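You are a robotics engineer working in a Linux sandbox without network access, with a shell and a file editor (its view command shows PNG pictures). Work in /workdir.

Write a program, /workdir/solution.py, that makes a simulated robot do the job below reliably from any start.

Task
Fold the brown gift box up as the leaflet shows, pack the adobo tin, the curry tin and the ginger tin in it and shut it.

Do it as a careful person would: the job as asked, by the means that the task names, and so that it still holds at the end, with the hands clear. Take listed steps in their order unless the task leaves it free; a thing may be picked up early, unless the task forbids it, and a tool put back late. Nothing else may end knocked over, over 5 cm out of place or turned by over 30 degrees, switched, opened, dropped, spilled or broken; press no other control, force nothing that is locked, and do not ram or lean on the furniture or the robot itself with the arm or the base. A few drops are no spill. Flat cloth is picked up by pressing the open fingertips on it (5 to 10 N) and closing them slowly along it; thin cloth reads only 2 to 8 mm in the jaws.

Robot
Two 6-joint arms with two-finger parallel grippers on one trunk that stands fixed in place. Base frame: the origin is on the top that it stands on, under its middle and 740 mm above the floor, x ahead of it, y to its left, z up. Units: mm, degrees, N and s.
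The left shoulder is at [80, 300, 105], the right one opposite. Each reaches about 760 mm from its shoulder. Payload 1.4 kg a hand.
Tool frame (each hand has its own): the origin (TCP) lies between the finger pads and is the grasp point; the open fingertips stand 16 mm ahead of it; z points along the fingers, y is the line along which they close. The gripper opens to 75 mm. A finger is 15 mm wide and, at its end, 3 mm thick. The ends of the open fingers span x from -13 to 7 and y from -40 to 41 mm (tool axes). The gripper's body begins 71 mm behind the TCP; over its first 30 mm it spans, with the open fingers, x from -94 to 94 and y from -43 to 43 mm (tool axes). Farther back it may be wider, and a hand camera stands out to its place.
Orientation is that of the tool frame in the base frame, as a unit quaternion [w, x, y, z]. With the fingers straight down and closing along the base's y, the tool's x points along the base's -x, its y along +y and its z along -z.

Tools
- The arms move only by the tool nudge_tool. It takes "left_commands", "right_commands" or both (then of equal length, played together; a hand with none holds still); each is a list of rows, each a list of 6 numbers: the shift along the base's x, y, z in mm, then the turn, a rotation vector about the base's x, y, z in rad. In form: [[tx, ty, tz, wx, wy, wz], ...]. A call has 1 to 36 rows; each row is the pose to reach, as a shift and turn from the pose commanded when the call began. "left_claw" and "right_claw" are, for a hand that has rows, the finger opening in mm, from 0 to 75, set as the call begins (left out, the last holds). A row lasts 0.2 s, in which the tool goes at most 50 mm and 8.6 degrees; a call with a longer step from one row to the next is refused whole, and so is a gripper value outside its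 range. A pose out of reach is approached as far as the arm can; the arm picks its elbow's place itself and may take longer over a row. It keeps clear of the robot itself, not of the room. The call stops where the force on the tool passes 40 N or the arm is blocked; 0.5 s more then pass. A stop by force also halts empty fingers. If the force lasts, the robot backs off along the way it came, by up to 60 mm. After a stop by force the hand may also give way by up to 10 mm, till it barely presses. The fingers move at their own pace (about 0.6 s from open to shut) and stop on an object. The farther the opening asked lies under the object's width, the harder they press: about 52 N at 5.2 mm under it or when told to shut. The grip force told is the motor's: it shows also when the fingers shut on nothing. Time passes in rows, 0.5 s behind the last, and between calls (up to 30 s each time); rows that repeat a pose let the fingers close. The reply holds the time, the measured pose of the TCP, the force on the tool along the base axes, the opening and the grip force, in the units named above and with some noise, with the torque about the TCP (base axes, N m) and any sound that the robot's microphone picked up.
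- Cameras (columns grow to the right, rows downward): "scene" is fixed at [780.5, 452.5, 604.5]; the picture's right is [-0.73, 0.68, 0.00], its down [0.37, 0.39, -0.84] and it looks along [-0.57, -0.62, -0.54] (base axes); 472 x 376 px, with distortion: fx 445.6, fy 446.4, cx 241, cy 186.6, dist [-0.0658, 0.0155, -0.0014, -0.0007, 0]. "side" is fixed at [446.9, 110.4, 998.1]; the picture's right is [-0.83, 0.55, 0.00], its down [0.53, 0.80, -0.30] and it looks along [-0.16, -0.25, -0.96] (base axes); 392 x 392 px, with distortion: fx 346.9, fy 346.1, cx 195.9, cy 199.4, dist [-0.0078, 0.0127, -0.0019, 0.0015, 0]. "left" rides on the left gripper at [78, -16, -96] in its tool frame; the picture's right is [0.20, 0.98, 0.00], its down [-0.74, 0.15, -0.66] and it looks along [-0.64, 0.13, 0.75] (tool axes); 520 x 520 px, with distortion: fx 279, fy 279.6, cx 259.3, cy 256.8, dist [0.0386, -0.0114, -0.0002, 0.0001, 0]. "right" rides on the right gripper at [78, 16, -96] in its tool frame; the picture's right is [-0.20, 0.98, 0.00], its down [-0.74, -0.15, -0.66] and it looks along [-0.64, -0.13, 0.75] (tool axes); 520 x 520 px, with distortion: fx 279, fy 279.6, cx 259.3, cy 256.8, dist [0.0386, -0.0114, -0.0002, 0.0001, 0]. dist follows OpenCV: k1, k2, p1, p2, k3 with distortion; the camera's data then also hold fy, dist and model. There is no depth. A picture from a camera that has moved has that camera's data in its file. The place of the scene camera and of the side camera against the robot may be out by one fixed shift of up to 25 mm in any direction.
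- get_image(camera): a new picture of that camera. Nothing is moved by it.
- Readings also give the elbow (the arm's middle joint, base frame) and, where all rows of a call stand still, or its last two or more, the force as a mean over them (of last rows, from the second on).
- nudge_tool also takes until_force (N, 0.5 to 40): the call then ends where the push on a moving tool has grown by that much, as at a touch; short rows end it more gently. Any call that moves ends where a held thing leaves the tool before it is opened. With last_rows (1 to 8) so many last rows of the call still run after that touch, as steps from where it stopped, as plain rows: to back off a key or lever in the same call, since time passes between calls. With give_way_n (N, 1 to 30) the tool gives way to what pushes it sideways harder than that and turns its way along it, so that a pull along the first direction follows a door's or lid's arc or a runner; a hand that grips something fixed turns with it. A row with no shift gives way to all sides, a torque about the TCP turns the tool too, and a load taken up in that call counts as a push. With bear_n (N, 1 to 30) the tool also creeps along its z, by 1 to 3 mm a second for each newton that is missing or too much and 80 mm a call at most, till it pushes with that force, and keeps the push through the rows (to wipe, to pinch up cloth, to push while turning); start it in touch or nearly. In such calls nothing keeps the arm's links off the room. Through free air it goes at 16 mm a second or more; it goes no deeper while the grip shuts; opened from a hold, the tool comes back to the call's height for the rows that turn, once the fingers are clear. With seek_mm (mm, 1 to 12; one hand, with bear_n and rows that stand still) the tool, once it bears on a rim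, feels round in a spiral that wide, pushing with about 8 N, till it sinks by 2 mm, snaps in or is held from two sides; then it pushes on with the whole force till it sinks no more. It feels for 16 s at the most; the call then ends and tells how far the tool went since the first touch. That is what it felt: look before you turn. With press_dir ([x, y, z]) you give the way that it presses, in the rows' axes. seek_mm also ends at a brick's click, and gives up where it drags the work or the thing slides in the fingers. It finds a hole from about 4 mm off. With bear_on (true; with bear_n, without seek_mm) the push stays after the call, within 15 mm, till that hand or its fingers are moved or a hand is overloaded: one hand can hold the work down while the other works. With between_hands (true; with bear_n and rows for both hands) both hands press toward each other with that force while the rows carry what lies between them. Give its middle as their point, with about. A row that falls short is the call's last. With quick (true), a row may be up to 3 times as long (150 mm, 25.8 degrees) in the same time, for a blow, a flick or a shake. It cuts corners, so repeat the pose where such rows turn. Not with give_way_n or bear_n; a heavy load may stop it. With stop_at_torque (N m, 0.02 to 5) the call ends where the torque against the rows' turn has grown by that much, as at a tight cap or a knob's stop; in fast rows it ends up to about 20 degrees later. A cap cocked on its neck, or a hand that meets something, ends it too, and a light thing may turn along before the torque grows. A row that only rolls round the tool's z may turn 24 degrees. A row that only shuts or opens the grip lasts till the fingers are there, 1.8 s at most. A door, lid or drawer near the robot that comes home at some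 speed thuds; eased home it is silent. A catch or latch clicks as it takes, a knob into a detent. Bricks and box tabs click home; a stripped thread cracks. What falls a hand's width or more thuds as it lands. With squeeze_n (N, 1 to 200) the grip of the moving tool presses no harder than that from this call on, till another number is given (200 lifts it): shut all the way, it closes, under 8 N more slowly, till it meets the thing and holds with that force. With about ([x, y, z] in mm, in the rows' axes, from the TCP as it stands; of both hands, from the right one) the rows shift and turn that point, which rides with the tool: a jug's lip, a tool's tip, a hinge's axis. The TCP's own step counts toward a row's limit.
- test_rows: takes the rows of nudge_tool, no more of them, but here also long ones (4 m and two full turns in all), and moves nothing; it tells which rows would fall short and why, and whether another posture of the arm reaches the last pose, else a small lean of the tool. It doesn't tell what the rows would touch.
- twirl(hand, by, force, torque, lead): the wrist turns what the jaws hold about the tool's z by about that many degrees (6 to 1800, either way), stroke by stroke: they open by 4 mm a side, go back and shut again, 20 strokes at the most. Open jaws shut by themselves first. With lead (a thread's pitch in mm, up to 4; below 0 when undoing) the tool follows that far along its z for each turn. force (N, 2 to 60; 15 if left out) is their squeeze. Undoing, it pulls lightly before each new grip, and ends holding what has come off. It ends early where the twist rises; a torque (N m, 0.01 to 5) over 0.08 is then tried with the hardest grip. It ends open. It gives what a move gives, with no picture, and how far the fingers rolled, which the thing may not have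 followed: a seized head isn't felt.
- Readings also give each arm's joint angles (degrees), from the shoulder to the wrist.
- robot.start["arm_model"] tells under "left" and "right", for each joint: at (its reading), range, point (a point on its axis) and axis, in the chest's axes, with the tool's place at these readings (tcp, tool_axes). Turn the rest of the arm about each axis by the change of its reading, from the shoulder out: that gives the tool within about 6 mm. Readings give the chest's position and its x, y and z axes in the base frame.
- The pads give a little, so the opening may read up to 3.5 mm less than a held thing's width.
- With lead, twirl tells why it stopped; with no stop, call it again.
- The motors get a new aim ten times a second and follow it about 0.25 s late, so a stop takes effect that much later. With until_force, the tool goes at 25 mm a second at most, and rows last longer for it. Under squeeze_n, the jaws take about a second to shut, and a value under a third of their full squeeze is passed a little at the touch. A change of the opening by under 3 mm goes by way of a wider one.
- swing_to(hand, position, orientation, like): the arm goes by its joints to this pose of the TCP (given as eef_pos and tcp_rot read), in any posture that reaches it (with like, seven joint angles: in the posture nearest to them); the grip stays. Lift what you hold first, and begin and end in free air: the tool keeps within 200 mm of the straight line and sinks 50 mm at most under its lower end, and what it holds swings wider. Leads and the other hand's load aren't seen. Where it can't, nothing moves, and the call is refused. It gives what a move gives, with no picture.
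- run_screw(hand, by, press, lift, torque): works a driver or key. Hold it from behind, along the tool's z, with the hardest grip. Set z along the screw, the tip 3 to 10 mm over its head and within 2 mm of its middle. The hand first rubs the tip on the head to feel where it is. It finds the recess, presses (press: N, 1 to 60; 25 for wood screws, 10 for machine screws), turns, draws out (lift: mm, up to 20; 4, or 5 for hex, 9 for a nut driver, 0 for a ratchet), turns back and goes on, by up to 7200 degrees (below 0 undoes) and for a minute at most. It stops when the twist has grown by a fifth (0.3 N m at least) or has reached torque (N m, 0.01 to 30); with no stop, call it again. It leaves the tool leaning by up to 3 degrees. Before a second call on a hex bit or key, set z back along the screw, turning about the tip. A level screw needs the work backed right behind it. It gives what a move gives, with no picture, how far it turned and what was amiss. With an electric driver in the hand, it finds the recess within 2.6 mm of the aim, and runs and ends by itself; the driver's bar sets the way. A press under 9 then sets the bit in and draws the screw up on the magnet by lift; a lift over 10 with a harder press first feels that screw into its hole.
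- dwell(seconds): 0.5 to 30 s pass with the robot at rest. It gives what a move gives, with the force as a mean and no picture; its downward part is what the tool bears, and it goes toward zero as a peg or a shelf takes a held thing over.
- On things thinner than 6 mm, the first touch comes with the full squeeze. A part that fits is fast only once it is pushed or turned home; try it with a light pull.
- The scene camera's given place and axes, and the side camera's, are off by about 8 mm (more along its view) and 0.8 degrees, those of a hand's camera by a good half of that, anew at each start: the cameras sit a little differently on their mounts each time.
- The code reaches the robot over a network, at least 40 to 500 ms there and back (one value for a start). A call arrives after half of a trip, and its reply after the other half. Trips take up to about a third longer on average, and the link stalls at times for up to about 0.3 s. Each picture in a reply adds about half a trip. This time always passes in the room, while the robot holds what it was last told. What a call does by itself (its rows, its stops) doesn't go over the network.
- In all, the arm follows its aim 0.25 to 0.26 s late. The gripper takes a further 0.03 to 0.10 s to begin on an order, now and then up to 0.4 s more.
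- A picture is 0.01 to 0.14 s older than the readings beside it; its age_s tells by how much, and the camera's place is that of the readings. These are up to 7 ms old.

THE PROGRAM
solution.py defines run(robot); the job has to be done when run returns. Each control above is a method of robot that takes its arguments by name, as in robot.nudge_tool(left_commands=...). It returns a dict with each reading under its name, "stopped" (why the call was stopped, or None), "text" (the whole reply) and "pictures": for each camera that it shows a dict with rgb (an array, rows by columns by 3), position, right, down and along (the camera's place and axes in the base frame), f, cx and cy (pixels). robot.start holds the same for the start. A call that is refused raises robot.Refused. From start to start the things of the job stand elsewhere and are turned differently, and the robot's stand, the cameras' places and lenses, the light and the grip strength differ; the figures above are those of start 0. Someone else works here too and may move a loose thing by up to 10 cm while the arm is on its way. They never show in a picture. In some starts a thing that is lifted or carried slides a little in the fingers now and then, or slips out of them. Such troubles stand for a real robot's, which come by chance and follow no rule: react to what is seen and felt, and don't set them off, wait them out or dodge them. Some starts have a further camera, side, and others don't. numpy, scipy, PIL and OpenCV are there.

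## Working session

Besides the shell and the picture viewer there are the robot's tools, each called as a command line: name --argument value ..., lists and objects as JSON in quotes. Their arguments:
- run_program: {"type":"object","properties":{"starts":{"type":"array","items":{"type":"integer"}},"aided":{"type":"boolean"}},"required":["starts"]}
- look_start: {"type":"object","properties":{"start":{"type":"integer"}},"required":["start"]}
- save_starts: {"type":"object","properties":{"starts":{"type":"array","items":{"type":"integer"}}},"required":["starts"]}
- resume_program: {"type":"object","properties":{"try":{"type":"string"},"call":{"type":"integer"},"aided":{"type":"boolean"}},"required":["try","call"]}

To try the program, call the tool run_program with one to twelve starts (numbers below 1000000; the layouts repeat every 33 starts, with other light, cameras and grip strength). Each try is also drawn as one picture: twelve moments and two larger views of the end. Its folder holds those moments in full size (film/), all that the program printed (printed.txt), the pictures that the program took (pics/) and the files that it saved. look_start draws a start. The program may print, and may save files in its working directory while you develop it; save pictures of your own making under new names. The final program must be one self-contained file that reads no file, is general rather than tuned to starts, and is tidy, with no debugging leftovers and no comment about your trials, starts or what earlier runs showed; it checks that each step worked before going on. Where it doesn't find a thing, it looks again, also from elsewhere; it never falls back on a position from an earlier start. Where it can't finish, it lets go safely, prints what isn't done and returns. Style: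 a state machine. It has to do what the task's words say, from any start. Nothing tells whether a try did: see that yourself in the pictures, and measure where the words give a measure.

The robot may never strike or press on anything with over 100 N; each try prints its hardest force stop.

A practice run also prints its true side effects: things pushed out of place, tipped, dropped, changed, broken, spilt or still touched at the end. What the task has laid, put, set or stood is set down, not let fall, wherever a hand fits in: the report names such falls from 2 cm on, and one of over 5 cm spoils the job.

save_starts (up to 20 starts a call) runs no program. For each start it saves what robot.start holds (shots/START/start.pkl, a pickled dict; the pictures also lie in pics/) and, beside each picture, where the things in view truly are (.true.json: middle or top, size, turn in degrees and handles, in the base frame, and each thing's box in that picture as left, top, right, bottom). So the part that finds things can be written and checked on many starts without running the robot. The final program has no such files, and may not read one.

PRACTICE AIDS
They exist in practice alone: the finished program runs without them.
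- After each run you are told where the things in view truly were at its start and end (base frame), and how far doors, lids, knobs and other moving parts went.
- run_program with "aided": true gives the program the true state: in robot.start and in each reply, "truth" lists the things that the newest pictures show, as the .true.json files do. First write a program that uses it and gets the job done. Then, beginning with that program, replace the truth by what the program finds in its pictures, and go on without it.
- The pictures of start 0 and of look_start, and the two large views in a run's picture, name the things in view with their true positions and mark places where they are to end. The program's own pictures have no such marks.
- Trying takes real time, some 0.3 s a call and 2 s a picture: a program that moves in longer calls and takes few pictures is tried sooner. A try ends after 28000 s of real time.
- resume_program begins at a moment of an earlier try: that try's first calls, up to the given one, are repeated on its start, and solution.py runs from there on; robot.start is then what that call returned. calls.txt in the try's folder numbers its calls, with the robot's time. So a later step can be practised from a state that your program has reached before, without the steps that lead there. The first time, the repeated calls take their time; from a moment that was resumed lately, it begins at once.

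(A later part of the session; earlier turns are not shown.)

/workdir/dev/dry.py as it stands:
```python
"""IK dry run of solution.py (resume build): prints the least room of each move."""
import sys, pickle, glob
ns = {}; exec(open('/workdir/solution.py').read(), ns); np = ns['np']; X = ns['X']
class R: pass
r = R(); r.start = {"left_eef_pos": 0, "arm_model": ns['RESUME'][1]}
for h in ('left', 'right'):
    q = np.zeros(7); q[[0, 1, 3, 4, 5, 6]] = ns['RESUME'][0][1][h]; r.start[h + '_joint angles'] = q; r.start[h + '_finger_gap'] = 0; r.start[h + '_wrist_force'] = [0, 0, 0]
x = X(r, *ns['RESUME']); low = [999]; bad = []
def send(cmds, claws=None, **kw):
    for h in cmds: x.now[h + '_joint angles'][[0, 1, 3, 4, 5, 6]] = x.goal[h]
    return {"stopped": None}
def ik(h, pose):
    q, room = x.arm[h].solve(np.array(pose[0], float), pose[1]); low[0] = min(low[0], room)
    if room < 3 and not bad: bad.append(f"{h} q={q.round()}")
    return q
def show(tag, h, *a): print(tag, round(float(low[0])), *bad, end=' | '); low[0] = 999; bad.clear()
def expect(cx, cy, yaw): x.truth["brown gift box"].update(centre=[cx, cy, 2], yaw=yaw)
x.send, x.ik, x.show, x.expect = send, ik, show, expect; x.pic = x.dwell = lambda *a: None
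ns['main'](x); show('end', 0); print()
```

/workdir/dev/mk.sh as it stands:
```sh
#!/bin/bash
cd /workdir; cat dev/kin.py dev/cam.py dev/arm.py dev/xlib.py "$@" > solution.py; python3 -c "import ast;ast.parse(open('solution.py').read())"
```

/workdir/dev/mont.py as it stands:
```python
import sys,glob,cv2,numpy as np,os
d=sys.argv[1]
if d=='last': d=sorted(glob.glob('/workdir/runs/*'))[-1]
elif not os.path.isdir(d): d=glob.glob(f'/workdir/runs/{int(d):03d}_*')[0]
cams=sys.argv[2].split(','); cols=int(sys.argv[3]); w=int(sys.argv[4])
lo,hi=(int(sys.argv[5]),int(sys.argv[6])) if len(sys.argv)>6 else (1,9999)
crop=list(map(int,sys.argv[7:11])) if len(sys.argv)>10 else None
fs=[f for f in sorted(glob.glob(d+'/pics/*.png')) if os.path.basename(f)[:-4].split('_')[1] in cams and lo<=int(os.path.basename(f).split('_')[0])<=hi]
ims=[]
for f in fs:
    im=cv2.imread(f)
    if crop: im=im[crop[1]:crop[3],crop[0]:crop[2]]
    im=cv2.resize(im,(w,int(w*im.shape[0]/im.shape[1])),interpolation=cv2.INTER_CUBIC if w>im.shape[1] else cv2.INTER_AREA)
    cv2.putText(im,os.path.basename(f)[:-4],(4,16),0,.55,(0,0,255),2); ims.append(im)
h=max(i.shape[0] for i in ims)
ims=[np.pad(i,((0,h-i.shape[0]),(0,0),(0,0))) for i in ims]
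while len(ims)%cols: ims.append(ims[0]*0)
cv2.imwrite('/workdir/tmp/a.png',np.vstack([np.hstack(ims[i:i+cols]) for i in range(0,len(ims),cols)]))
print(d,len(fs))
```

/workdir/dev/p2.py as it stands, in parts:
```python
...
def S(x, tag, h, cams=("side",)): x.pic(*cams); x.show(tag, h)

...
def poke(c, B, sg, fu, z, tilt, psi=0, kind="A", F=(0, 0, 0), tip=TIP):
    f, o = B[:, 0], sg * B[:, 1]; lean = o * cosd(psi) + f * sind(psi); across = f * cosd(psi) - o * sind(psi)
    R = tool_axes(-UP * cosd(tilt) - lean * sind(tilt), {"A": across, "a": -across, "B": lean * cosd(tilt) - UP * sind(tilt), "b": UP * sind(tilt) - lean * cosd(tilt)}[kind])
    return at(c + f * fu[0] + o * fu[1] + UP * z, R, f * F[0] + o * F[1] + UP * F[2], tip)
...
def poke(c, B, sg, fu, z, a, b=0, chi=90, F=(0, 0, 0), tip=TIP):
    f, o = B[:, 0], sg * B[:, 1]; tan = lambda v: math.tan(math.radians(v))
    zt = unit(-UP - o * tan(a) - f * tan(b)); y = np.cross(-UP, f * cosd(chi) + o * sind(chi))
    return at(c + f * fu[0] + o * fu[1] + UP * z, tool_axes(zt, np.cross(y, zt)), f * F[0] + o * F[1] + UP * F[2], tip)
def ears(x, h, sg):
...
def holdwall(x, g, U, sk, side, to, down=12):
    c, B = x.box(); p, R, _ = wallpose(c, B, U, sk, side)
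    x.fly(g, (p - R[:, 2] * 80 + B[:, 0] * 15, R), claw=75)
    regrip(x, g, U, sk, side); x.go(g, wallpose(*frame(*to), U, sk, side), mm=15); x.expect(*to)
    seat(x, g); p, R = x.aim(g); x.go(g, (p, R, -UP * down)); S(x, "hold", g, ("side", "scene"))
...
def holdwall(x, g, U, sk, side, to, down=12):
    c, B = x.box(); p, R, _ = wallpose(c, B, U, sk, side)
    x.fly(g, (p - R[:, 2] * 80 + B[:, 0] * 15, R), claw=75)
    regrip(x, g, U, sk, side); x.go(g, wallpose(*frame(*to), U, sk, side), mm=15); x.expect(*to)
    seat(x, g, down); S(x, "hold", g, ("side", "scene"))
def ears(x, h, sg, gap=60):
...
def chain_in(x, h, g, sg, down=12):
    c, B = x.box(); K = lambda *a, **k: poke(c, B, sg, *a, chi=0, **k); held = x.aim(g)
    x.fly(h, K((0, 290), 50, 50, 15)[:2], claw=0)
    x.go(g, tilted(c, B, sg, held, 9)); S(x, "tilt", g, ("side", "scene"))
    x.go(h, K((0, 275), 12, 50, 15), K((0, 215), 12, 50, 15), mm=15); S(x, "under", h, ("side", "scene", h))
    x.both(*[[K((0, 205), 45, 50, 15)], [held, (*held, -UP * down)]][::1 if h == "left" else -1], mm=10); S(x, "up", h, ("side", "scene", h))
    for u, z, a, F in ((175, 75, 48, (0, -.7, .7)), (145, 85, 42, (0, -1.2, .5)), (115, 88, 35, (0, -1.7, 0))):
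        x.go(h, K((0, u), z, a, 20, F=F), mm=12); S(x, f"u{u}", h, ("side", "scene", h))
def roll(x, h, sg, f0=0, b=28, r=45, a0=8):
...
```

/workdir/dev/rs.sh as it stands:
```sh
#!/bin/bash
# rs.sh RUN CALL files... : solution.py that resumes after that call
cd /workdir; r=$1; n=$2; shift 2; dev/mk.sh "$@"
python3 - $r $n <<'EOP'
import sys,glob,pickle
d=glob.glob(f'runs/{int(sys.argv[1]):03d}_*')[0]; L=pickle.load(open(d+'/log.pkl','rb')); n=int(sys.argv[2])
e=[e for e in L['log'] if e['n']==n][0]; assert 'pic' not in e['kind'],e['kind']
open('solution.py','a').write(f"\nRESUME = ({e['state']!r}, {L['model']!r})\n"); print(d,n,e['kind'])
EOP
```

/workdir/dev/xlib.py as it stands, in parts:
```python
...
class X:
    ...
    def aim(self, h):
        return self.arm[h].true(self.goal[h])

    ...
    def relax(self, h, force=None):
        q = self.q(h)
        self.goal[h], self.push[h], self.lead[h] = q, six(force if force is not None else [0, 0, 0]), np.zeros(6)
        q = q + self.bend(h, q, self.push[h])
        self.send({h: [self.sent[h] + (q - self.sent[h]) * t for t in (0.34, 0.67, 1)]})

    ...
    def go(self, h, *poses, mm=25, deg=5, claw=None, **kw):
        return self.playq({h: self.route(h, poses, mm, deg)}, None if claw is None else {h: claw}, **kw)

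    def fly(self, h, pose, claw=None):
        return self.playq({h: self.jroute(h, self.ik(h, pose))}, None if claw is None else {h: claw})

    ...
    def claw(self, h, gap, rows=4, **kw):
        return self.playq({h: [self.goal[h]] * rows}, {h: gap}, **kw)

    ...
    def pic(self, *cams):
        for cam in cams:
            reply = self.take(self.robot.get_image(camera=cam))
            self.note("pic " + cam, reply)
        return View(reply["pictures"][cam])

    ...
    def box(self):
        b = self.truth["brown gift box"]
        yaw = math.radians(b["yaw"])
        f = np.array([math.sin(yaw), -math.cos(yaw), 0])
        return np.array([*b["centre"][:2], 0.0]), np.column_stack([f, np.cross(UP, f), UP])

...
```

resume_program --try "045_start24" --call 91 --aided true

```text
start 24: the program ran to its end; ended at 300 s after 30 calls; force stops 0; side effects: none; picture: runs/055_start24/film.png
truly, at the start (base frame, mm): brown gift box middle [325.0, 6.0, 2.0], turned 112.0 degrees; adobo tin middle [277.0, 308.0, 17.0], turned 20.0 degrees; brown gift box inside top [321.0, 4.0, 3.0], turned 112.0 degrees; curry tin middle [234.0, 385.0, 17.0], turned 29.0 degrees; ginger tin middle [192.0, 462.0, 17.0], turned 38.0 degrees; brown gift box left inner wall middle [401.0, -187.0, 2.0], turned to 0.0 degrees (shut 90.0, open 0.0); brown gift box left wall top middle [388.0, -154.0, 2.0], turned to 0.0 degrees (shut 90.0, open 0.0); brown gift box left outer wall middle [375.0, -121.0, 2.0], turned to 0.0 degrees (shut 90.0, open 0.0); brown gift box left back ear middle [284.0, -149.0, 2.0], turned to 0.0 degrees (shut 90.0, open 0.0); brown gift box left front ear middle [461.0, -79.0, 2.0], turned to -0.0 degrees (shut 90.0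, open 0.0); white tin board middle [234.0, 385.0, 4.0], turned 29.0 degrees; brown gift box left lid wing middle [189.0, -173.0, 2.0], turned to 0.0 degrees (shut 90.0, open 0.0); brown gift box back wall middle [235.0, -30.0, 2.0], turned to -0.0 degrees (shut 90.0, open 0.0); brown gift box front wall middle [414.0, 41.0, 2.0], turned to 0.0 degrees (shut 90.0, open 0.0); brown gift box lid middle [147.0, -65.0, 2.0], turned to -0.0 degrees (shut 90.0, open 0.0); brown gift box tuck flap middle [62.0, -99.0, 2.0], turned to -0.0 degrees (shut 90.0, open 0.0)
truly, at the end (base frame, mm): brown gift box middle [352.0, -220.0, 2.0], turned -74.0 degrees; adobo tin middle [277.0, 308.0, 17.0], turned 20.0 degrees; brown gift box inside top [356.0, -219.0, 3.0], turned -74.0 degrees; curry tin middle [234.0, 385.0, 17.0], turned 29.0 degrees; ginger tin middle [192.0, 462.0, 17.0], turned 38.0 degrees; brown gift box left lid wing middle [388.0, -88.0, 130.0], turned to 0.8 degrees (shut 90.0, open 0.0); brown gift box left back ear middle [385.0, -77.0, 32.0], turned to -10.6 degrees (shut 90.0, open 0.0); brown gift box left inner wall middle [295.0, -21.0, 2.0], turned to -0.0 degrees (shut 90.0, open 0.0); brown gift box left wall top middle [304.0, -55.0, 2.0], turned to 0.0 degrees (shut 90.0, open 0.0); brown gift box left outer wall middle [314.0, -89.0, 2.0], turned to 0.5 degrees (shut 90.0, open 0.0); brown gift box tuck flap middle [425.0, -199.0, 220.0], turned to 0.1 degrees (shut 90.0, open 0.0); brown gift box left front ear middle [253.0, -122.0, 38.0], turned to 41.7 degrees (shut 90.0, open 0.0); brown gift box lid middle [420.0, -200.0, 129.0], turned to 1.1 degrees (shut 90.0, open 0.0); brown gift box right front ear middle [308.0, -366.0, 27.0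], turned to 0.6 degrees (shut 90.0, open 0.0); brown gift box back wall middle [416.0, -201.0, 34.0], turned to 86.2 degrees (shut 90.0, open 0.0); brown gift box right inner wall middle [409.0, -419.0, 2.0], turned to -0.0 degrees (shut 90.0, open 0.0)
truly, parts that move: brown gift box left inner wall turns from 90 (shut) to 0 (open) degrees: 0 at the start, -0.1 to 0 on the way, -0 at the end; brown gift box left wall top turns from 90 (shut) to 0 (open) degrees: 0 at the start, -0.1 to 0 on the way, 0 at the end; brown gift box left outer wall turns from 90 (shut) to 0 (open) degrees: 0 at the start, 0 to 11.7 on the way, 0.5 at the end; brown gift box left back ear turns from 90 (shut) to 0 (open) degrees: 0 at the start, -23.5 to 1 on the way, -10.6 at the end; brown gift box left front ear turns from 90 (shut) to 0 (open) degrees: -0 at the start, -0 to 47.8 on the way, 41.7 at the end; brown gift box left lid wing turns from 90 (shut) to 0 (open) degrees: 0 at the start, -7.4 to 2.2 on the way, 0.8 at the end; brown gift box back wall turns from 90 (shut) to 0 (open) degrees: -0 at the start, -0 to 146 on the way, 86.2 at the end; brown gift box front wall turns from 90 (shut) to 0 (open) degrees: 0 at the start, 0 to 61.3 on the way, 52.6 at the end
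98 130 l tip=[ 20.  -89.2 101.7] err=[-1.3 -3.6 -9.9] rot=[-2.  1. -0.] gap=2 box 352,-218,2 y-74 t0 bw=127 fw=52 lbe=1 lfe=48 llw=-1 l=4 rbe=1 rfe=1
101 145 l tip=[ 41.7 -88.5  79.9] err=[-4.6 -2.5 -4.1] rot=[-2.  2.  1.] gap=2 box 352,-219,2 y-74 t0 bw=138 fw=52 lbe=-4 lfe=48 l=10 rbe=1 rfe=1
104 155 l tip=[ 53.2 -91.   75.4] err=[-4.4 -1.3 12.9] rot=[2. 2. 1.] gap=2 box 352,-223,11 y-74 t6 bw=139 fw=52 lbe=-7 lfe=48 llw=1 low=3 l=13 rbe=1 rfe=1
107 160 l tip=[ 61.1 -93.9  72.6] err=[-0.4 -1.4 21.7] rot=[3. 3. 1.] gap=2 box 352,-226,22 y-74 t12 bw=140 fw=52 lbe=-8 lfe=48 llw=1 low=6 l=12 rbe=1 rfe=1
110 163 l tip=[ 65.4 -94.2  66.1] err=[ 2.1 -2.4 22.3] rot=[2. 3. 0.] gap=2 box 350,-227,27 y-75 t17 bw=141 fw=52 lbe=-10 lfe=48 low=8 l=10 rbe=1 rfe=1
114 held l tip=[ 65.7 -98.5  62.6] err=[ 0.8 -3.2 18.8] rot=[2. 4. 1.] gap=2 box 355,-227,36 y-73 t18 bw=146 fw=53 lbe=-24 lfe=42 llw=-7 low=12 l=7 rbe=1 rfe=1
119 off l tip=[ -53.8 -180.8  181.3] err=[0.3 2.  2.8] rot=[ 0.  1. -0.] gap=60 box 352,-220,2 y-74 t0 bw=86 fw=53 lbe=-11 lfe=42 llw=1 l=1 rbe=1 rfe=1
121 later l tip=[ -54.  -183.4  177.5] err=[ 0.  -0.7 -1. ] rot=[ 0.  0. -0.] gap=60 box 352,-220,2 y-74 t0 bw=86 fw=53 lbe=-11 lfe=42 llw=1 l=1 rbe=1 rfe=1
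```

```bash
cd /workdir; rm -f tmp/a.png; ls runs/055_start24/pics | tr '\n' ' '; python3 dev/mont.py last scene 3 520 1 999 100 20 330 220; cp tmp/a.png tmp/b.png; python3 dev/mont.py last side 4 390 1 999 0 180 220 380
```

```text
122_side.json 122_side.png 128_side.json 128_side.png 129_scene.json 129_scene.png 131_side.json 131_side.png 132_scene.json 132_scene.png 134_side.json 134_side.png 135_scene.json 135_scene.png 137_side.json 137_side.png 138_scene.json 138_scene.png 140_side.json 140_side.png 141_scene.json 141_scene.png 148_side.json 148_side.png 152_side.json 152_side.png 153_scene.json 153_scene.png 156_side.json 156_side.png /workdir/runs/055_start24 6
/workdir/runs/055_start24 9
```

View /workdir/tmp/b.png

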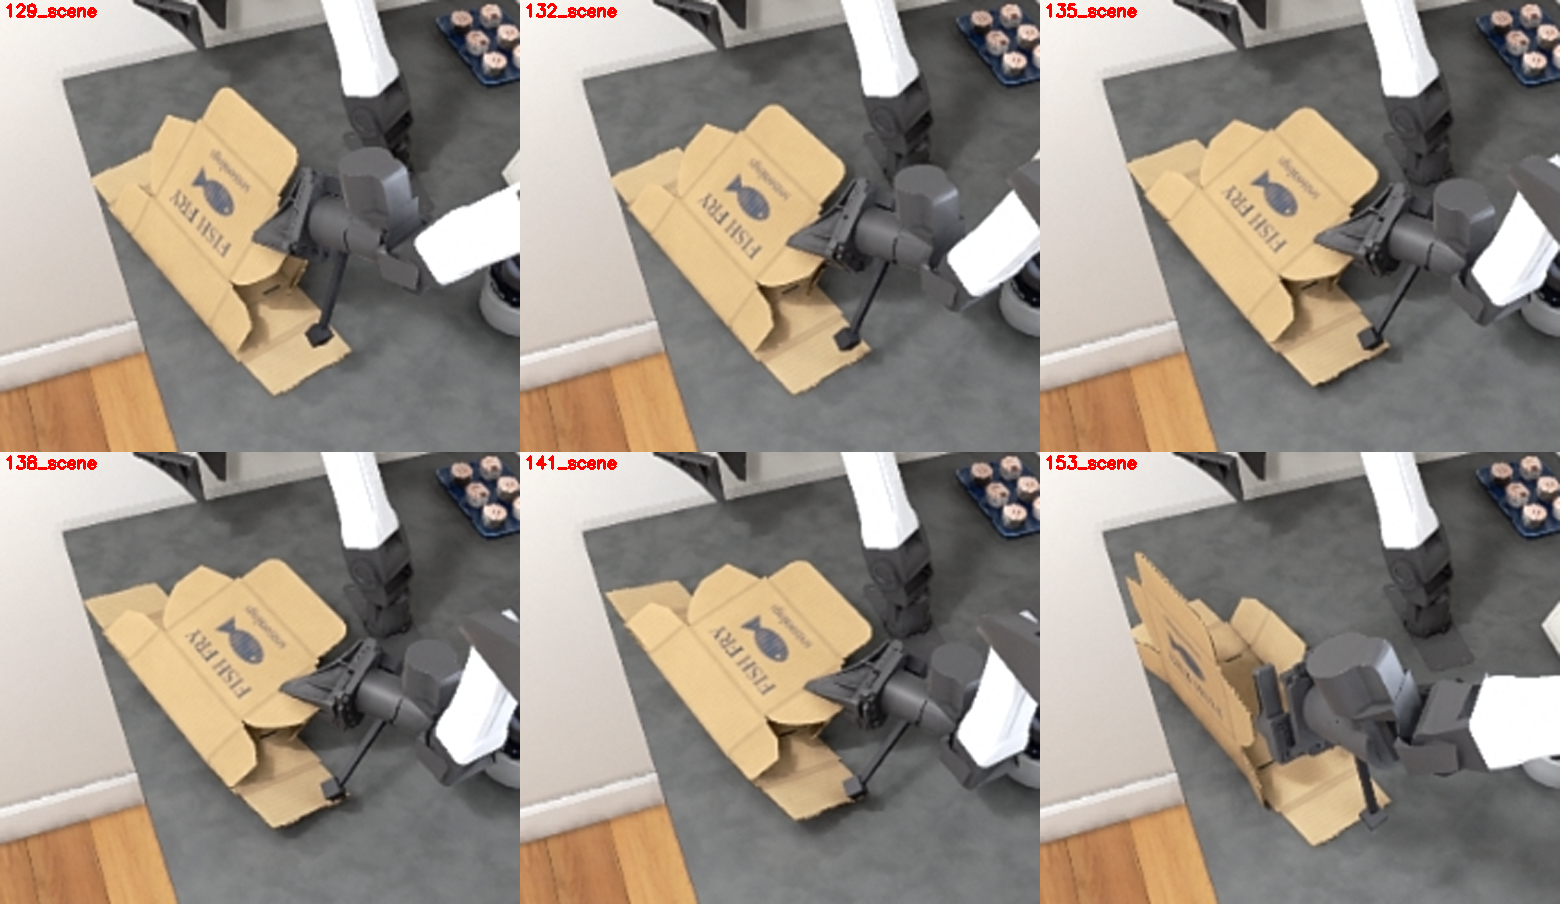

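```bash
cd /workdir; grep -n nudge runs/055_start24/calls.txt | tail -3
cat >> dev/p2.py <<'EOF'
def tap(x, h, sg):
    c, B = x.box(); K = lambda *a, **k: poke(c, B, sg, *a, chi=0, **k)
    x.fly(h, K((-110, 170), 50, 60, 0)[:2], claw=0)
    x.go(h, K((-110, 90), 48, 60, 0), K((-75, 90), 48, 60, 0), K((-68, 90), 48, 60, 0, F=(3, 0, 0)), mm=12); S(x, "tap", h)
    x.go(h, K((-95, 90), 48, 60, 0), K((-100, 170), 50, 60, 0), mm=12); S(x, "tapped", h)
EOF
cat > dev/e27.py <<'EOF'
def main(x):
    x.pic("side"); h = "left"; sg = -1
    p, R = x.aim(h); x.go(h, (p + [-40, 150, 0], R))
    holdwall(x, "right", 60, -28, -1, (305, -255, 268))
    ears(x, h, sg); tap(x, h, sg); chain_in(x, h, "right", sg); roll(x, h, sg)
EOF
dev/rs.sh 55 117 dev/p2.py dev/e27.py; python3 dev/dry.py
```

```text
115:115 264.4 s nudge_tool
116:116 266.7 s nudge_tool
117:117 268.8 s nudge_tool
runs/055_start24 117 nudge
hold 4 | back ear 35 | front ear 46 | pre ram 63 | ram 58 | spread 50 | out 56 | tap 37 | tapped 38 | tilt 22 | under 40 | up 25 | u175 52 | u145 61 | u115 61 | open 63 | 60 41 | 90 35 | 120 32 | 145 34 | shut 39 | free 999 | end 999 | 
```

resume_program --try "055_start24" --call 117 --aided true

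```text
start 24: the program ran to its end; ended at 402 s after 94 calls; force stops 0; side effects: gift box front is still touched; gift box left inner is still touched; picture: runs/056_start24/film.png
truly, at the start (base frame, mm): brown gift box middle [325.0, 6.0, 2.0], turned 112.0 degrees; adobo tin middle [277.0, 308.0, 17.0], turned 20.0 degrees; brown gift box inside top [321.0, 4.0, 3.0], turned 112.0 degrees; curry tin middle [234.0, 385.0, 17.0], turned 29.0 degrees; ginger tin middle [192.0, 462.0, 17.0], turned 38.0 degrees; brown gift box left inner wall middle [401.0, -187.0, 2.0], turned to 0.0 degrees (shut 90.0, open 0.0); brown gift box left wall top middle [388.0, -154.0, 2.0], turned to 0.0 degrees (shut 90.0, open 0.0); brown gift box left outer wall middle [375.0, -121.0, 2.0], turned to 0.0 degrees (shut 90.0, open 0.0); brown gift box left back ear middle [284.0, -149.0, 2.0], turned to 0.0 degrees (shut 90.0, open 0.0); brown gift box left front ear middle [461.0, -79.0, 2.0], turned to -0.0 degrees (shut 90.0, open 0.0); white tin board middle [234.0, 385.0, 4.0], turned 29.0 degrees; brown gift box left lid wing middle [189.0, -173.0, 2.0], turned to 0.0 degrees (shut 90.0, open 0.0); brown gift box back wall middle [235.0, -30.0, 2.0], turned to -0.0 degrees (shut 90.0, open 0.0); brown gift box front wall middle [414.0, 41.0, 2.0], turned to 0.0 degrees (shut 90.0, open 0.0); brown gift box lid middle [147.0, -65.0, 2.0], turned to -0.0 degrees (shut 90.0, open 0.0); brown gift box tuck flap middle [62.0, -99.0, 2.0], turned to -0.0 degrees (shut 90.0, open 0.0)
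truly, at the end (base frame, mm): brown gift box middle [303.0, -254.0, 2.0], turned -93.0 degrees; adobo tin middle [277.0, 308.0, 17.0], turned 20.0 degrees; brown gift box inside top [307.0, -254.0, 3.0], turned -93.0 degrees; curry tin middle [234.0, 385.0, 17.0], turned 29.0 degrees; ginger tin middle [192.0, 462.0, 17.0], turned 38.0 degrees; brown gift box left outer wall middle [308.0, -150.0, 34.0], turned to 88.7 degrees (shut 90.0, open 0.0); brown gift box left inner wall middle [308.0, -166.0, 38.0], turned to 86.1 degrees (shut 90.0, open 0.0); brown gift box left front ear middle [273.0, -152.0, 33.0], turned to 89.5 degrees (shut 90.0, open 0.0); brown gift box left wall top middle [308.0, -153.0, 67.0], turned to 75.9 degrees (shut 90.0, open 0.0); brown gift box right front ear middle [233.0, -379.0, 33.0], turned to 0.6 degrees (shut 90.0, open 0.0); brown gift box front wall middle [239.0, -251.0, 34.0], turned to 89.8 degrees (shut 90.0, open 0.0); brown gift box right outer wall middle [297.0, -390.0, 2.0], turned to 0.6 degrees (shut 90.0, open 0.0); brown gift box back wall middle [370.0, -257.0, 34.0], turned to 86.0 degrees (shut 90.0, open 0.0); brown gift box right wall top middle [295.0, -426.0, 2.0], turned to 1.2 degrees (shut 90.0, open 0.0); brown gift box left lid wing middle [381.0, -141.0, 130.0], turned to 1.3 degrees (shut 90.0, open 0.0); brown gift box right back ear middle [368.0, -385.0, 32.0], turned to -10.4 degrees (shut 90.0, open 0.0)
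truly, parts that move: brown gift box left inner wall turns from 90 (shut) to 0 (open) degrees: 0 at the start, -0.1 to 95.3 on the way, 86.1 at the end; brown gift box left wall top turns from 90 (shut) to 0 (open) degrees: 0 at the start, -0.1 to 97.6 on the way, 75.9 at the end; brown gift box left outer wall turns from 90 (shut) to 0 (open) degrees: 0 at the start, 0 to 90.5 on the way, 88.7 at the end; brown gift box left back ear turns from 90 (shut) to 0 (open) degrees: 0 at the start, -23.3 to 153.6 on the way, 89.5 at the end; brown gift box left front ear turns from 90 (shut) to 0 (open) degrees: -0 at the start, -0 to 156.4 on the way, 89.5 at the end; brown gift box left lid wing turns from 90 (shut) to 0 (open) degrees: 0 at the start, -7.7 to 2.2 on the way, 1.3 at the end; brown gift box back wall turns from 90 (shut) to 0 (open) degrees: -0 at the start, -0 to 145.9 on the way, 86 at the end; brown gift box front wall turns from 90 (shut) to 0 (open) degrees: 0 at the start, 0 to 89.8 on the way, 89.8 at the end
 tapped l tip=[-105.4 -167.3   44.4] err=[-0.4 -0.  -5.6] rot=[-0. -0.  0.] gap=0 box 301,-255,2 y-91 t0 bw=86 fw=88 lbe=91 lfe=94 llw=1 l=1 rbe=-10 rfe=1
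162 tilt r tip=[60.9 60.5 35.5] err=[-1.2  1.1  3.7] rot=[0. 0. 0.] gap=2 box 303,-260,17 y-92 t6 bw=86 fw=89 lbe=91 lfe=94 llw=1 l=1 rbe=-10 rfe=1 row=2 rwt=4
166 under l tip=[   9.1 -220.5    9.8] err=[ 3.2 -0.6 -2.2] rot=[-0. -0.  0.] gap=0 box 303,-260,17 y-92 t6 bw=86 fw=89 lbe=91 lfe=94 llw=1 l=1 rbe=-10 rfe=1 row=2 rwt=4
170 up l tip=[   5.5 -208.3   39.4] err=[-0.1 -4.4 -5.6] rot=[-1. -1.  1.] gap=0 box 303,-254,2 y-92 t0 bw=84 fw=89 lbe=91 lfe=94 liw=9 llw=1 low=19 lwt=10 l=1 rbe=-10 rfe=1 row=1 rwt=1
174 u175 l tip=[   6.6 -174.    75.3] err=[-1.4 -0.2  0.3] rot=[1. 0. 0.] gap=0 box 303,-254,2 y-93 t0 bw=84 fw=90 lbe=91 lfe=94 liw=7 llw=1 low=43 lwt=8 l=1 rbe=-10 rfe=1 row=1 rwt=1
178 u145 l tip=[   6.3 -142.9   86.7] err=[-0.7  0.9  1.7] rot=[1. 1. 0.] gap=0 box 303,-254,2 y-93 t0 bw=84 fw=90 lbe=91 lfe=94 liw=4 llw=1 low=64 lwt=5 l=1 rbe=-10 rfe=1 row=1 rwt=1
182 u115 l tip=[   5.5 -110.1   90.3] err=[-0.4  3.8  2.3] rot=[ 1.  1. -0.] gap=0 box 303,-254,2 y-93 t0 bw=84 fw=90 lbe=91 lfe=94 liw=3 llw=1 low=85 lwt=4 l=1 rbe=-10 rfe=1 row=1 rwt=1
186 open l tip=[  -7.3 -127.9   99.1] err=[0.1 3.8 1.5] rot=[ 1.  0. -1.] gap=59 box 303,-254,2 y-93 t0 bw=84 fw=90 lbe=91 lfe=94 liw=4 llw=1 low=89 lwt=5 l=1 rbe=-10 rfe=1 row=1 rwt=1
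190 60 l tip=[ -4.3 -90.2  79.6] err=[-0.4 -0.3 -2.6] rot=[ 0. -0. -0.] gap=59 box 303,-254,2 y-93 t0 bw=84 fw=90 lbe=91 lfe=94 liw=12 llw=1 low=90 lwt=58 rbe=-10 rfe=1 row=1 rwt=1
194 90 l tip=[ -2.7 -87.9  59.8] err=[-0.1 -3.4 -2.3] rot=[-0.  0.  0.] gap=59 box 303,-254,2 y-93 t0 bw=84 fw=90 lbe=91 lfe=94 liw=12 llw=1 low=90 lwt=88 rbe=-10 rfe=1 row=1 rwt=1
198 120 l tip=[  0.6 -89.9  36.9] err=[ 2.  -4.1 -4.9] rot=[-1. -0.  0.] gap=50 box 303,-254,2 y-93 t0 bw=86 fw=90 lbe=90 lfe=90 liw=37 llw=1 low=88 lwt=97 rbe=-10 rfe=1 row=1 rwt=1
202 145 l tip=[  3.9 -87.   21.9] err=[ 3.9  3.  -8.1] rot=[ 0. -1. -0.] gap=34 box 303,-254,2 y-93 t0 bw=86 fw=90 lbe=90 lfe=90 liw=55 llw=1 low=89 lwt=98 rbe=-10 rfe=1 row=1 rwt=1
206 shut l tip=[  2.7 -96.2  17.9] err=[ 2.7  2.8 -8.1] rot=[ 1. -1. -0.] gap=19 box 303,-254,2 y-93 t0 bw=86 fw=90 lbe=90 lfe=90 liw=93 llw=1 low=89 lwt=77 rbe=-10 rfe=1 row=1 rwt=1
211 free l tip=[  2.4 -94.1  19.2] err=[-0.3  2.1  1.3] rot=[1. 0. 0.] gap=30 box 303,-254,2 y-93 t0 bw=86 fw=90 lbe=90 lfe=90 liw=86 llw=1 low=89 lwt=76 rbe=-10 rfe=1 row=1 rwt=1
```

```bash
cd /workdir; head -12 runs/056_start24/printed.txt; rm -f tmp/a.png; ls runs/056_start24/pics | grep left.png | tail -4;  python3 dev/mont.py last left 2 780 238 999 60 20 460 330
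```

```text
128 hold r tip=[60.8 60.4 23.5] err=[-1.2  1.5 -1.6] rot=[1. 1. 1.] gap=2 box 303,-256,2 y-92 t0 bw=82 fw=89 lbe=-11 lfe=42 llw=1 l=1 rbe=-10 rfe=1
133 back ear l tip=[-28.1 -83.7  36.4] err=[2.1 2.1 1.4] rot=[ 0. -0. -1.] gap=0 box 303,-256,2 y-92 t0 bw=75 fw=89 lbe=113 lfe=42 llw=1 l=1 rbe=-10 rfe=1
138 front ear l tip=[ 25.7 -94.2  29.4] err=[3.8 2.5 1.4] rot=[ 1. -1. -1.] gap=0 box 303,-256,2 y-92 t0 bw=76 fw=89 lbe=62 lfe=108 llw=1 l=1 rbe=-10 rfe=1
142 pre ram l tip=[  -4.8 -170.3   21.3] err=[-0.8 -0.3 -3.7] rot=[-0.  0. -0.] gap=66 box 303,-256,2 y-92 t0 bw=76 fw=89 lbe=62 lfe=59 llw=1 l=1 rbe=-10 rfe=1
145 ram l tip=[ -2.  -66.3  31.5] err=[1.9 9.7 6.5] rot=[ 3.  0. -1.] gap=65 box 303,-257,2 y-92 t0 bw=75 fw=89 lbe=138 lfe=146 llw=1 l=1 rbe=-10 rfe=1
149 spread l tip=[ -6.  -47.6  31.2] err=[0.  7.4 6.2] rot=[ 2.  1. -0.] gap=74 box 303,-256,2 y-92 t0 bw=74 fw=89 lbe=154 lfe=155 llw=1 l=1 rbe=-10 rfe=1
153 out l tip=[  -0.1 -182.3   31.1] err=[-0.1 -2.3 -3.9] rot=[-0. -0.  0.] gap=30 box 303,-256,2 y-92 t0 bw=75 fw=89 lbe=91 lfe=94 llw=1 l=1 rbe=-10 rfe=1
156 tap l tip=[-70.6 -93.4  36.9] err=[  1.   -5.6 -11.1] rot=[-1. -2.  0.] gap=0 box 301,-255,2 y-91 t0 bw=92 fw=88 lbe=91 lfe=94 llw=1 l=1 rbe=-10 rfe=1
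158 tapped l tip=[-105.4 -167.3   44.4] err=[-0.4 -0.  -5.6] rot=[-0. -0.  0.] gap=0 box 301,-255,2 y-91 t0 bw=86 fw=88 lbe=91 lfe=94 llw=1 l=1 rbe=-10 rfe=1
162 tilt r tip=[60.9 60.5 35.5] err=[-1.2  1.1  3.7] rot=[0. 0. 0.] gap=2 box 303,-260,17 y-92 t6 bw=86 fw=89 lbe=91 lfe=94 llw=1 l=1 rbe=-10 rfe=1 row=2 rwt=4
166 under l tip=[   9.1 -220.5    9.8] err=[ 3.2 -0.6 -2.2] rot=[-0. -0.  0.] gap=0 box 303,-260,17 y-92 t6 bw=86 fw=89 lbe=91 lfe=94 llw=1 l=1 rbe=-10 rfe=1 row=2 rwt=4
170 up l tip=[   5.5 -208.3   39.4] err=[-0.1 -4.4 -5.6] rot=[-1. -1.  1.] gap=0 box 303,-254,2 y-92 t0 bw=84 fw=89 lbe=91 lfe=94 liw=9 llw=1 low=19 lwt=10 l=1 rbe=-10 rfe=1 row=1 rwt=1
238_left.png
242_left.png
246_left.png
251_left.png
/workdir/runs/056_start24 4
```

View /workdir/tmp/a.png

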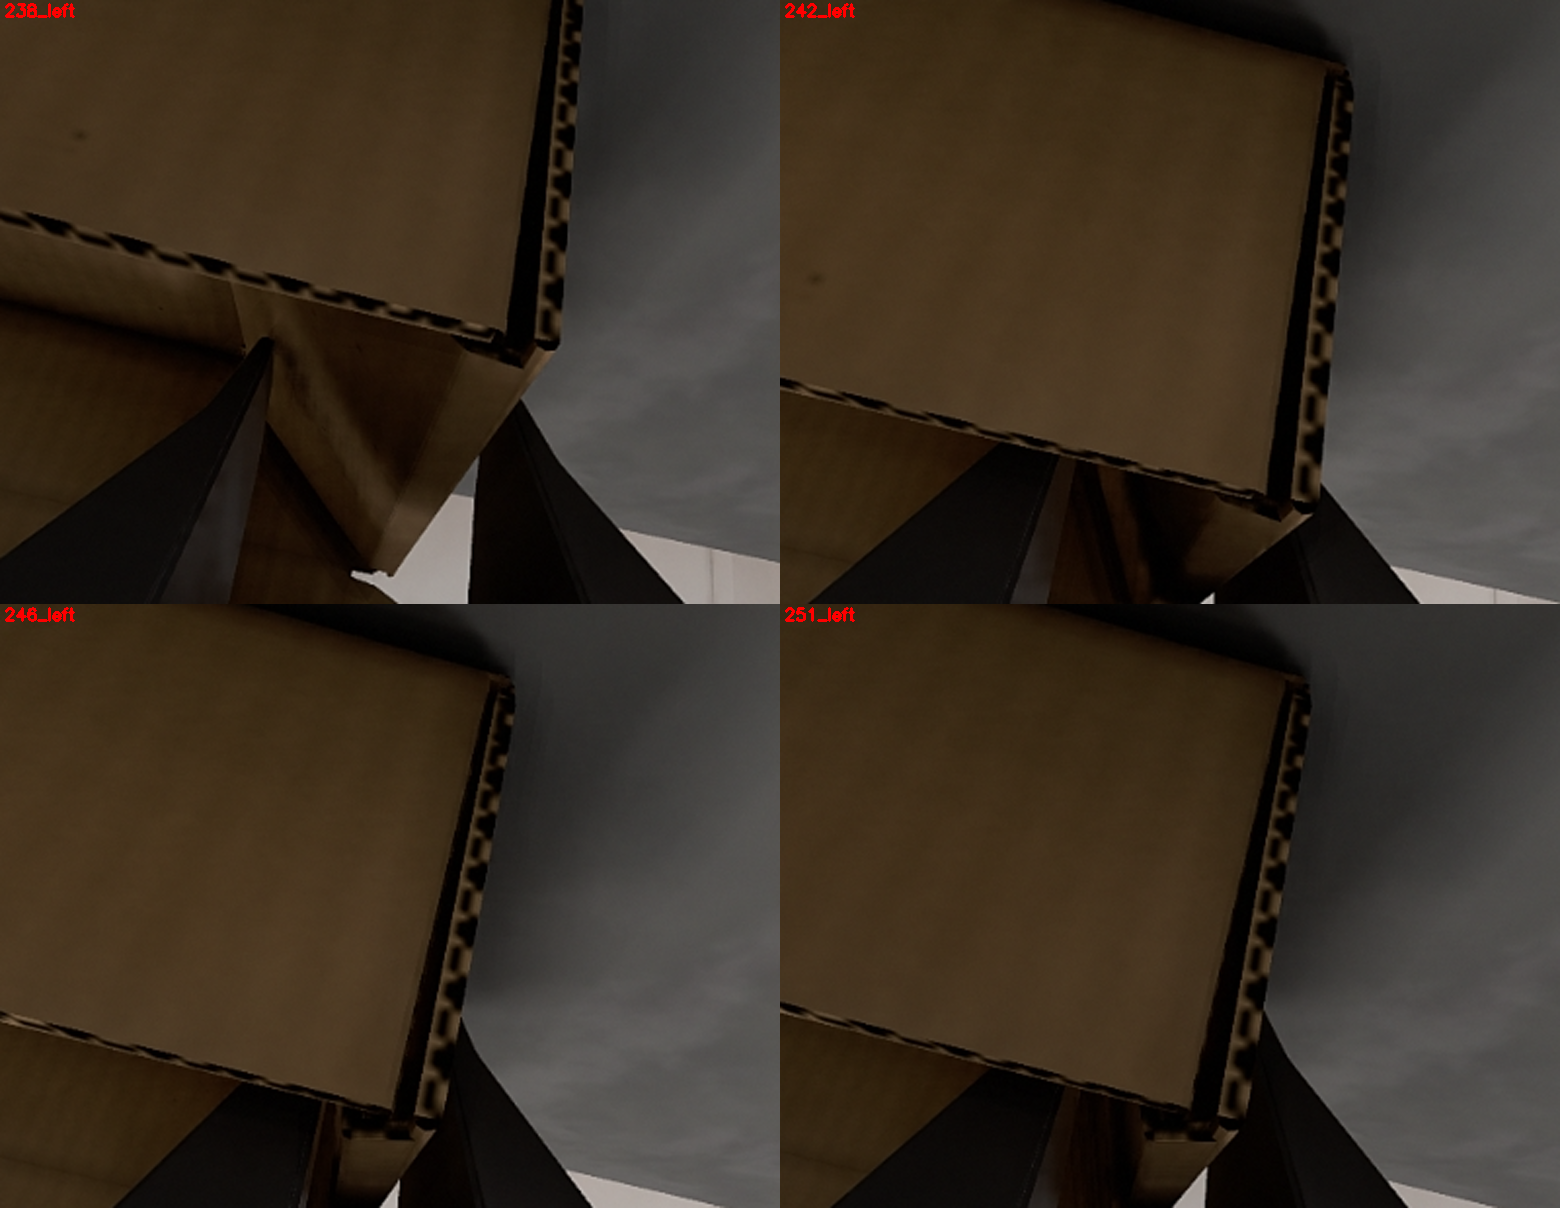

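```bash
cd /workdir; cat > dev/e28.py <<'EOF'
def main(x):
    x.pic("side"); h = "left"; sg = -1
    c, B = x.box(); K = lambda *a, **k: poke(c, B, sg, *a, chi=0, **k)
    x.go(h, K((0, 99), 26, 4, 28), claw=0, squeeze_n=200, hold=6); S(x, "hard", h, ("side", h))
    x.relax(h); x.claw(h, 30); S(x, "free", h, ("side", h))
    x.go(h, K((10, 99), 90, 8, 28), K((30, 130), 130, 15, 28)); S(x, "up", h, ("side", "scene", h))
EOF
dev/rs.sh 56 203 dev/p2.py dev/e28.py; python3 dev/dry.py
```

```text
runs/056_start24 203 nudge
hard 33 | free 999 | up 25 | end 999 | 
```

resume_program --try "056_start24" --call 203 --aided true

```text
start 24: the program ran to its end; ended at 406 s after 12 calls; force stops 0; side effects: gift box front is still touched; picture: runs/057_start24/film.png
truly, at the start (base frame, mm): brown gift box middle [325.0, 6.0, 2.0], turned 112.0 degrees; adobo tin middle [277.0, 308.0, 17.0], turned 20.0 degrees; brown gift box inside top [321.0, 4.0, 3.0], turned 112.0 degrees; curry tin middle [234.0, 385.0, 17.0], turned 29.0 degrees; ginger tin middle [192.0, 462.0, 17.0], turned 38.0 degrees; brown gift box left inner wall middle [401.0, -187.0, 2.0], turned to 0.0 degrees (shut 90.0, open 0.0); brown gift box left wall top middle [388.0, -154.0, 2.0], turned to 0.0 degrees (shut 90.0, open 0.0); brown gift box left outer wall middle [375.0, -121.0, 2.0], turned to 0.0 degrees (shut 90.0, open 0.0); brown gift box left back ear middle [284.0, -149.0, 2.0], turned to 0.0 degrees (shut 90.0, open 0.0); brown gift box left front ear middle [461.0, -79.0, 2.0], turned to -0.0 degrees (shut 90.0, open 0.0); white tin board middle [234.0, 385.0, 4.0], turned 29.0 degrees; brown gift box left lid wing middle [189.0, -173.0, 2.0], turned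 to 0.0 degrees (shut 90.0, open 0.0); brown gift box back wall middle [235.0, -30.0, 2.0], turned to -0.0 degrees (shut 90.0, open 0.0); brown gift box front wall middle [414.0, 41.0, 2.0], turned to 0.0 degrees (shut 90.0, open 0.0); brown gift box lid middle [147.0, -65.0, 2.0], turned to -0.0 degrees (shut 90.0, open 0.0); brown gift box tuck flap middle [62.0, -99.0, 2.0], turned to -0.0 degrees (shut 90.0, open 0.0)
truly, at the end (base frame, mm): brown gift box middle [303.0, -253.0, 2.0], turned -93.0 degrees; adobo tin middle [277.0, 308.0, 17.0], turned 20.0 degrees; brown gift box inside top [307.0, -253.0, 3.0], turned -93.0 degrees; curry tin middle [234.0, 385.0, 17.0], turned 29.0 degrees; ginger tin middle [192.0, 462.0, 17.0], turned 38.0 degrees; brown gift box right front ear middle [233.0, -378.0, 33.0], turned to 0.6 degrees (shut 90.0, open 0.0); brown gift box front wall middle [239.0, -250.0, 34.0], turned to 89.6 degrees (shut 90.0, open 0.0); brown gift box left wall top middle [308.0, -153.0, 68.0], turned to 69.5 degrees (shut 90.0, open 0.0); brown gift box right outer wall middle [297.0, -389.0, 2.0], turned to 0.5 degrees (shut 90.0, open 0.0); brown gift box left front ear middle [273.0, -151.0, 33.0], turned to 89.6 degrees (shut 90.0, open 0.0); brown gift box left lid wing middle [381.0, -140.0, 130.0], turned to 1.4 degrees (shut 90.0, open 0.0); brown gift box left inner wall middle [308.0, -157.0, 37.0], turned to 109.1 degrees (shut 90.0, open 0.0); brown gift box left outer wall middle [308.0, -150.0, 34.0], turned to 89.9 degrees (shut 90.0, open 0.0); brown gift box right wall top middle [295.0, -424.0, 2.0], turned to 1.1 degrees (shut 90.0, open 0.0); brown gift box back wall middle [370.0, -256.0, 34.0], turned to 85.8 degrees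 (shut 90.0, open 0.0); brown gift box right back ear middle [369.0, -384.0, 32.0], turned to -10.4 degrees (shut 90.0, open 0.0)
truly, parts that move: brown gift box left inner wall turns from 90 (shut) to 0 (open) degrees: 0 at the start, 0 to 109.4 on the way, 109.1 at the end; brown gift box left wall top turns from 90 (shut) to 0 (open) degrees: 0 at the start, 0 to 97.6 on the way, 69.5 at the end; brown gift box left outer wall turns from 90 (shut) to 0 (open) degrees: 0 at the start, 0 to 90.5 on the way, 89.9 at the end; brown gift box left back ear turns from 90 (shut) to 0 (open) degrees: 0 at the start, -10.6 to 154.3 on the way, 89.6 at the end; brown gift box left front ear turns from 90 (shut) to 0 (open) degrees: -0 at the start, -0 to 156.4 on the way, 89.6 at the end; brown gift box left lid wing turns from 90 (shut) to 0 (open) degrees: 0 at the start, 0 to 1.4 on the way, 1.4 at the end; brown gift box back wall turns from 90 (shut) to 0 (open) degrees: -0 at the start, -0 to 92.1 on the way, 85.8 at the end; brown gift box front wall turns from 90 (shut) to 0 (open) degrees: 0 at the start, 0 to 89.9 on the way, 89.6 at the end
207 hard l tip=[  2.4 -99.3  18.2] err=[ 2.5 -1.3 -7.8] rot=[-1. -0.  0.] gap=9 box 303,-253,2 y-93 t1 bw=86 fw=90 lbe=90 lfe=90 liw=109 llw=1 low=90 lwt=71 rbe=-10 rfe=1 row=1 rwt=1
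211 free l tip=[  2.2 -99.4  18.3] err=[-0.3 -0.1  0.1] rot=[0. 0. 0.] gap=30 box 303,-253,2 y-93 t0 bw=86 fw=90 lbe=90 lfe=90 liw=109 llw=1 low=90 lwt=70 rbe=-10 rfe=1 rwt=1
215 up l tip=[  32.3 -128.8  129.4] err=[ 2.4  0.2 -0.6] rot=[-0. -0. -0.] gap=30 box 303,-253,2 y-93 t0 bw=86 fw=90 lbe=90 lfe=90 liw=109 llw=1 low=90 lwt=70 rbe=-10 rfe=1 rwt=1
```

```bash
cd /workdir; python3 -c "
import pickle,json
for r in ('056','057'):
  L=pickle.load(open(f'runs/{r}_start24/log.pkl','rb'))
  for e in L['log']:
    if e['kind']=='nudge' and e['n']>=199: print(r,e['n'],[k for k in e['reply'] if not k.startswith(('left','right','chest'))], e['reply']['text'][:60].replace('\n','|'))
e=[e for e in L['log'] if e['kind']=='nudge'][0]
t=e['reply']['text']; print(t[:t.find('truth')][:1200])
for t in L['log'][-2]['reply']['truth']:
  if 'left' in t['name']: print(json.dumps(t)[:300])
"; rm tmp/a.png; python3 dev/mont.py last left,side 3 600
```

```text
056 199 ['stopped', 'text', 'clock', 'truth'] clock: 393.8|left_eef_pos: [289.9, -171.4, 42.5]|left_tcp_ro
056 203 ['stopped', 'text', 'clock', 'truth'] clock: 396.9|left_eef_pos: [291.9, -162.8, 39.3]|left_tcp_ro
056 207 ['stopped', 'text', 'clock', 'truth'] clock: 399.3|left_eef_pos: [291.5, -162.8, 39.3]|left_tcp_ro
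056 208 ['stopped', 'text', 'clock', 'truth'] clock: 401.4|left_eef_pos: [291.7, -164.5, 39.8]|left_tcp_ro
057 205 ['stopped', 'text', 'clock', 'truth'] clock: 398.6|left_eef_pos: [291.5, -159.9, 38.7]|left_tcp_ro
057 208 ['stopped', 'text', 'clock', 'truth'] clock: 400.2|left_eef_pos: [291.7, -159.7, 38.8]|left_tcp_ro
057 209 ['stopped', 'text', 'clock', 'truth'] clock: 402.3|left_eef_pos: [291.8, -159.7, 38.7]|left_tcp_ro
057 212 ['stopped', 'text', 'clock', 'truth'] clock: 404.9|left_eef_pos: [265.2, -124.1, 150.6]|left_tcp_r
clock: 398.6
left_eef_pos: [291.5, -159.9, 38.7]
left_tcp_rot: [0.241, 0.036, 0.968, -0.051]
left_wrist_force: [-1.7, 3.9, -3.2]
left_mean force: [-1.96, 4.49, -3.05]
left_wrist_torque: [1.06, 0.17, 0.34]
left_finger_gap: 9.1
left_grasp_force: 58.7
left_joint angles: [66.4, 45.3, 0.0, 61.9, 54.4, 112.2, 58.5]
left_elbow: [143.4, 110.9, 290.7]
right_eef_pos: [238.4, -329.4, 35.6]
right_tcp_rot: [-0.148, 0.71, 0.657, 0.207]
right_wrist_force: [-0.7, 1.8, 13.2]
right_mean force: [-1.06, 0.63, 12.94]
right_wrist_torque: [-0.12, -0.18, -0.05]
right_finger_gap: 2.0
right_grasp_force: 58.9
right_joint angles: [-42.8, 1.7, 0.0, 135.5, 59.1, 65.1, 48.0]
right_elbow: [80.8, -316.6, 370.3]
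left joints allow a turn about the tool's z of: [180.0, -50.0]
chest position: [-0.2, -0.0, 105.0]
chest axes: [[1.0, 0.0, 0.0001], [0.0, 1.0, -0.0001], [-0.0001, 0.0001, 1.0]
{"name": "brown gift box left wall top", "centre": [308.0, -153.0, 68.0], "moves": "turns", "axis": [1.0, -0.05, 0.0], "pivot": [308.0, -149.0, 67.0], "now": 69.5, "shut_open": [90.0, 0.0]}
{"name": "brown gift box left front ear", "centre": [273.0, -151.0, 33.0], "handles": [[296.0, -152.0, 29.0]], "moves": "turns", "axis": [0.01, 0.0, -1.0], "pivot": [244.0, -150.0, 35.0], "now": 89.6, "shut_open": [90.0, 0.0]}
{"name": "brown gift box left lid wing", "centre": [381.0, -140.0, 130.0], "handles": [[383.0, -116.0, 143.0]], "moves": "turns", "axis": [0.07, 0.0, 1.0], "pivot": [381.0, -164.0, 127.0], "now": 1.4, "shut_open": [90.0, 0.0]}
{"name": "brown gift box left inner wall", "centre": [308.0, -157.0, 37.0], "handles": [[308.0, -157.0, 13.0]], "moves": "turns", "axis": [1.0, -0.05, 0.0], "pivot": [308.0, -156.0, 69.0], "now": 109.1, "shut_open": [90.0, 0.0]}
{"name": "brown gift box left outer wall", "centre": [308.0, -150.0, 34.0], "moves": "turns", "axis": [1.0, -0.05, 0.0], "pivot": [308.0, -150.0, 2.0], "now": 89.9, "shut_open": [90.0, 0.0]}
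/workdir/runs/057_start24 7
```

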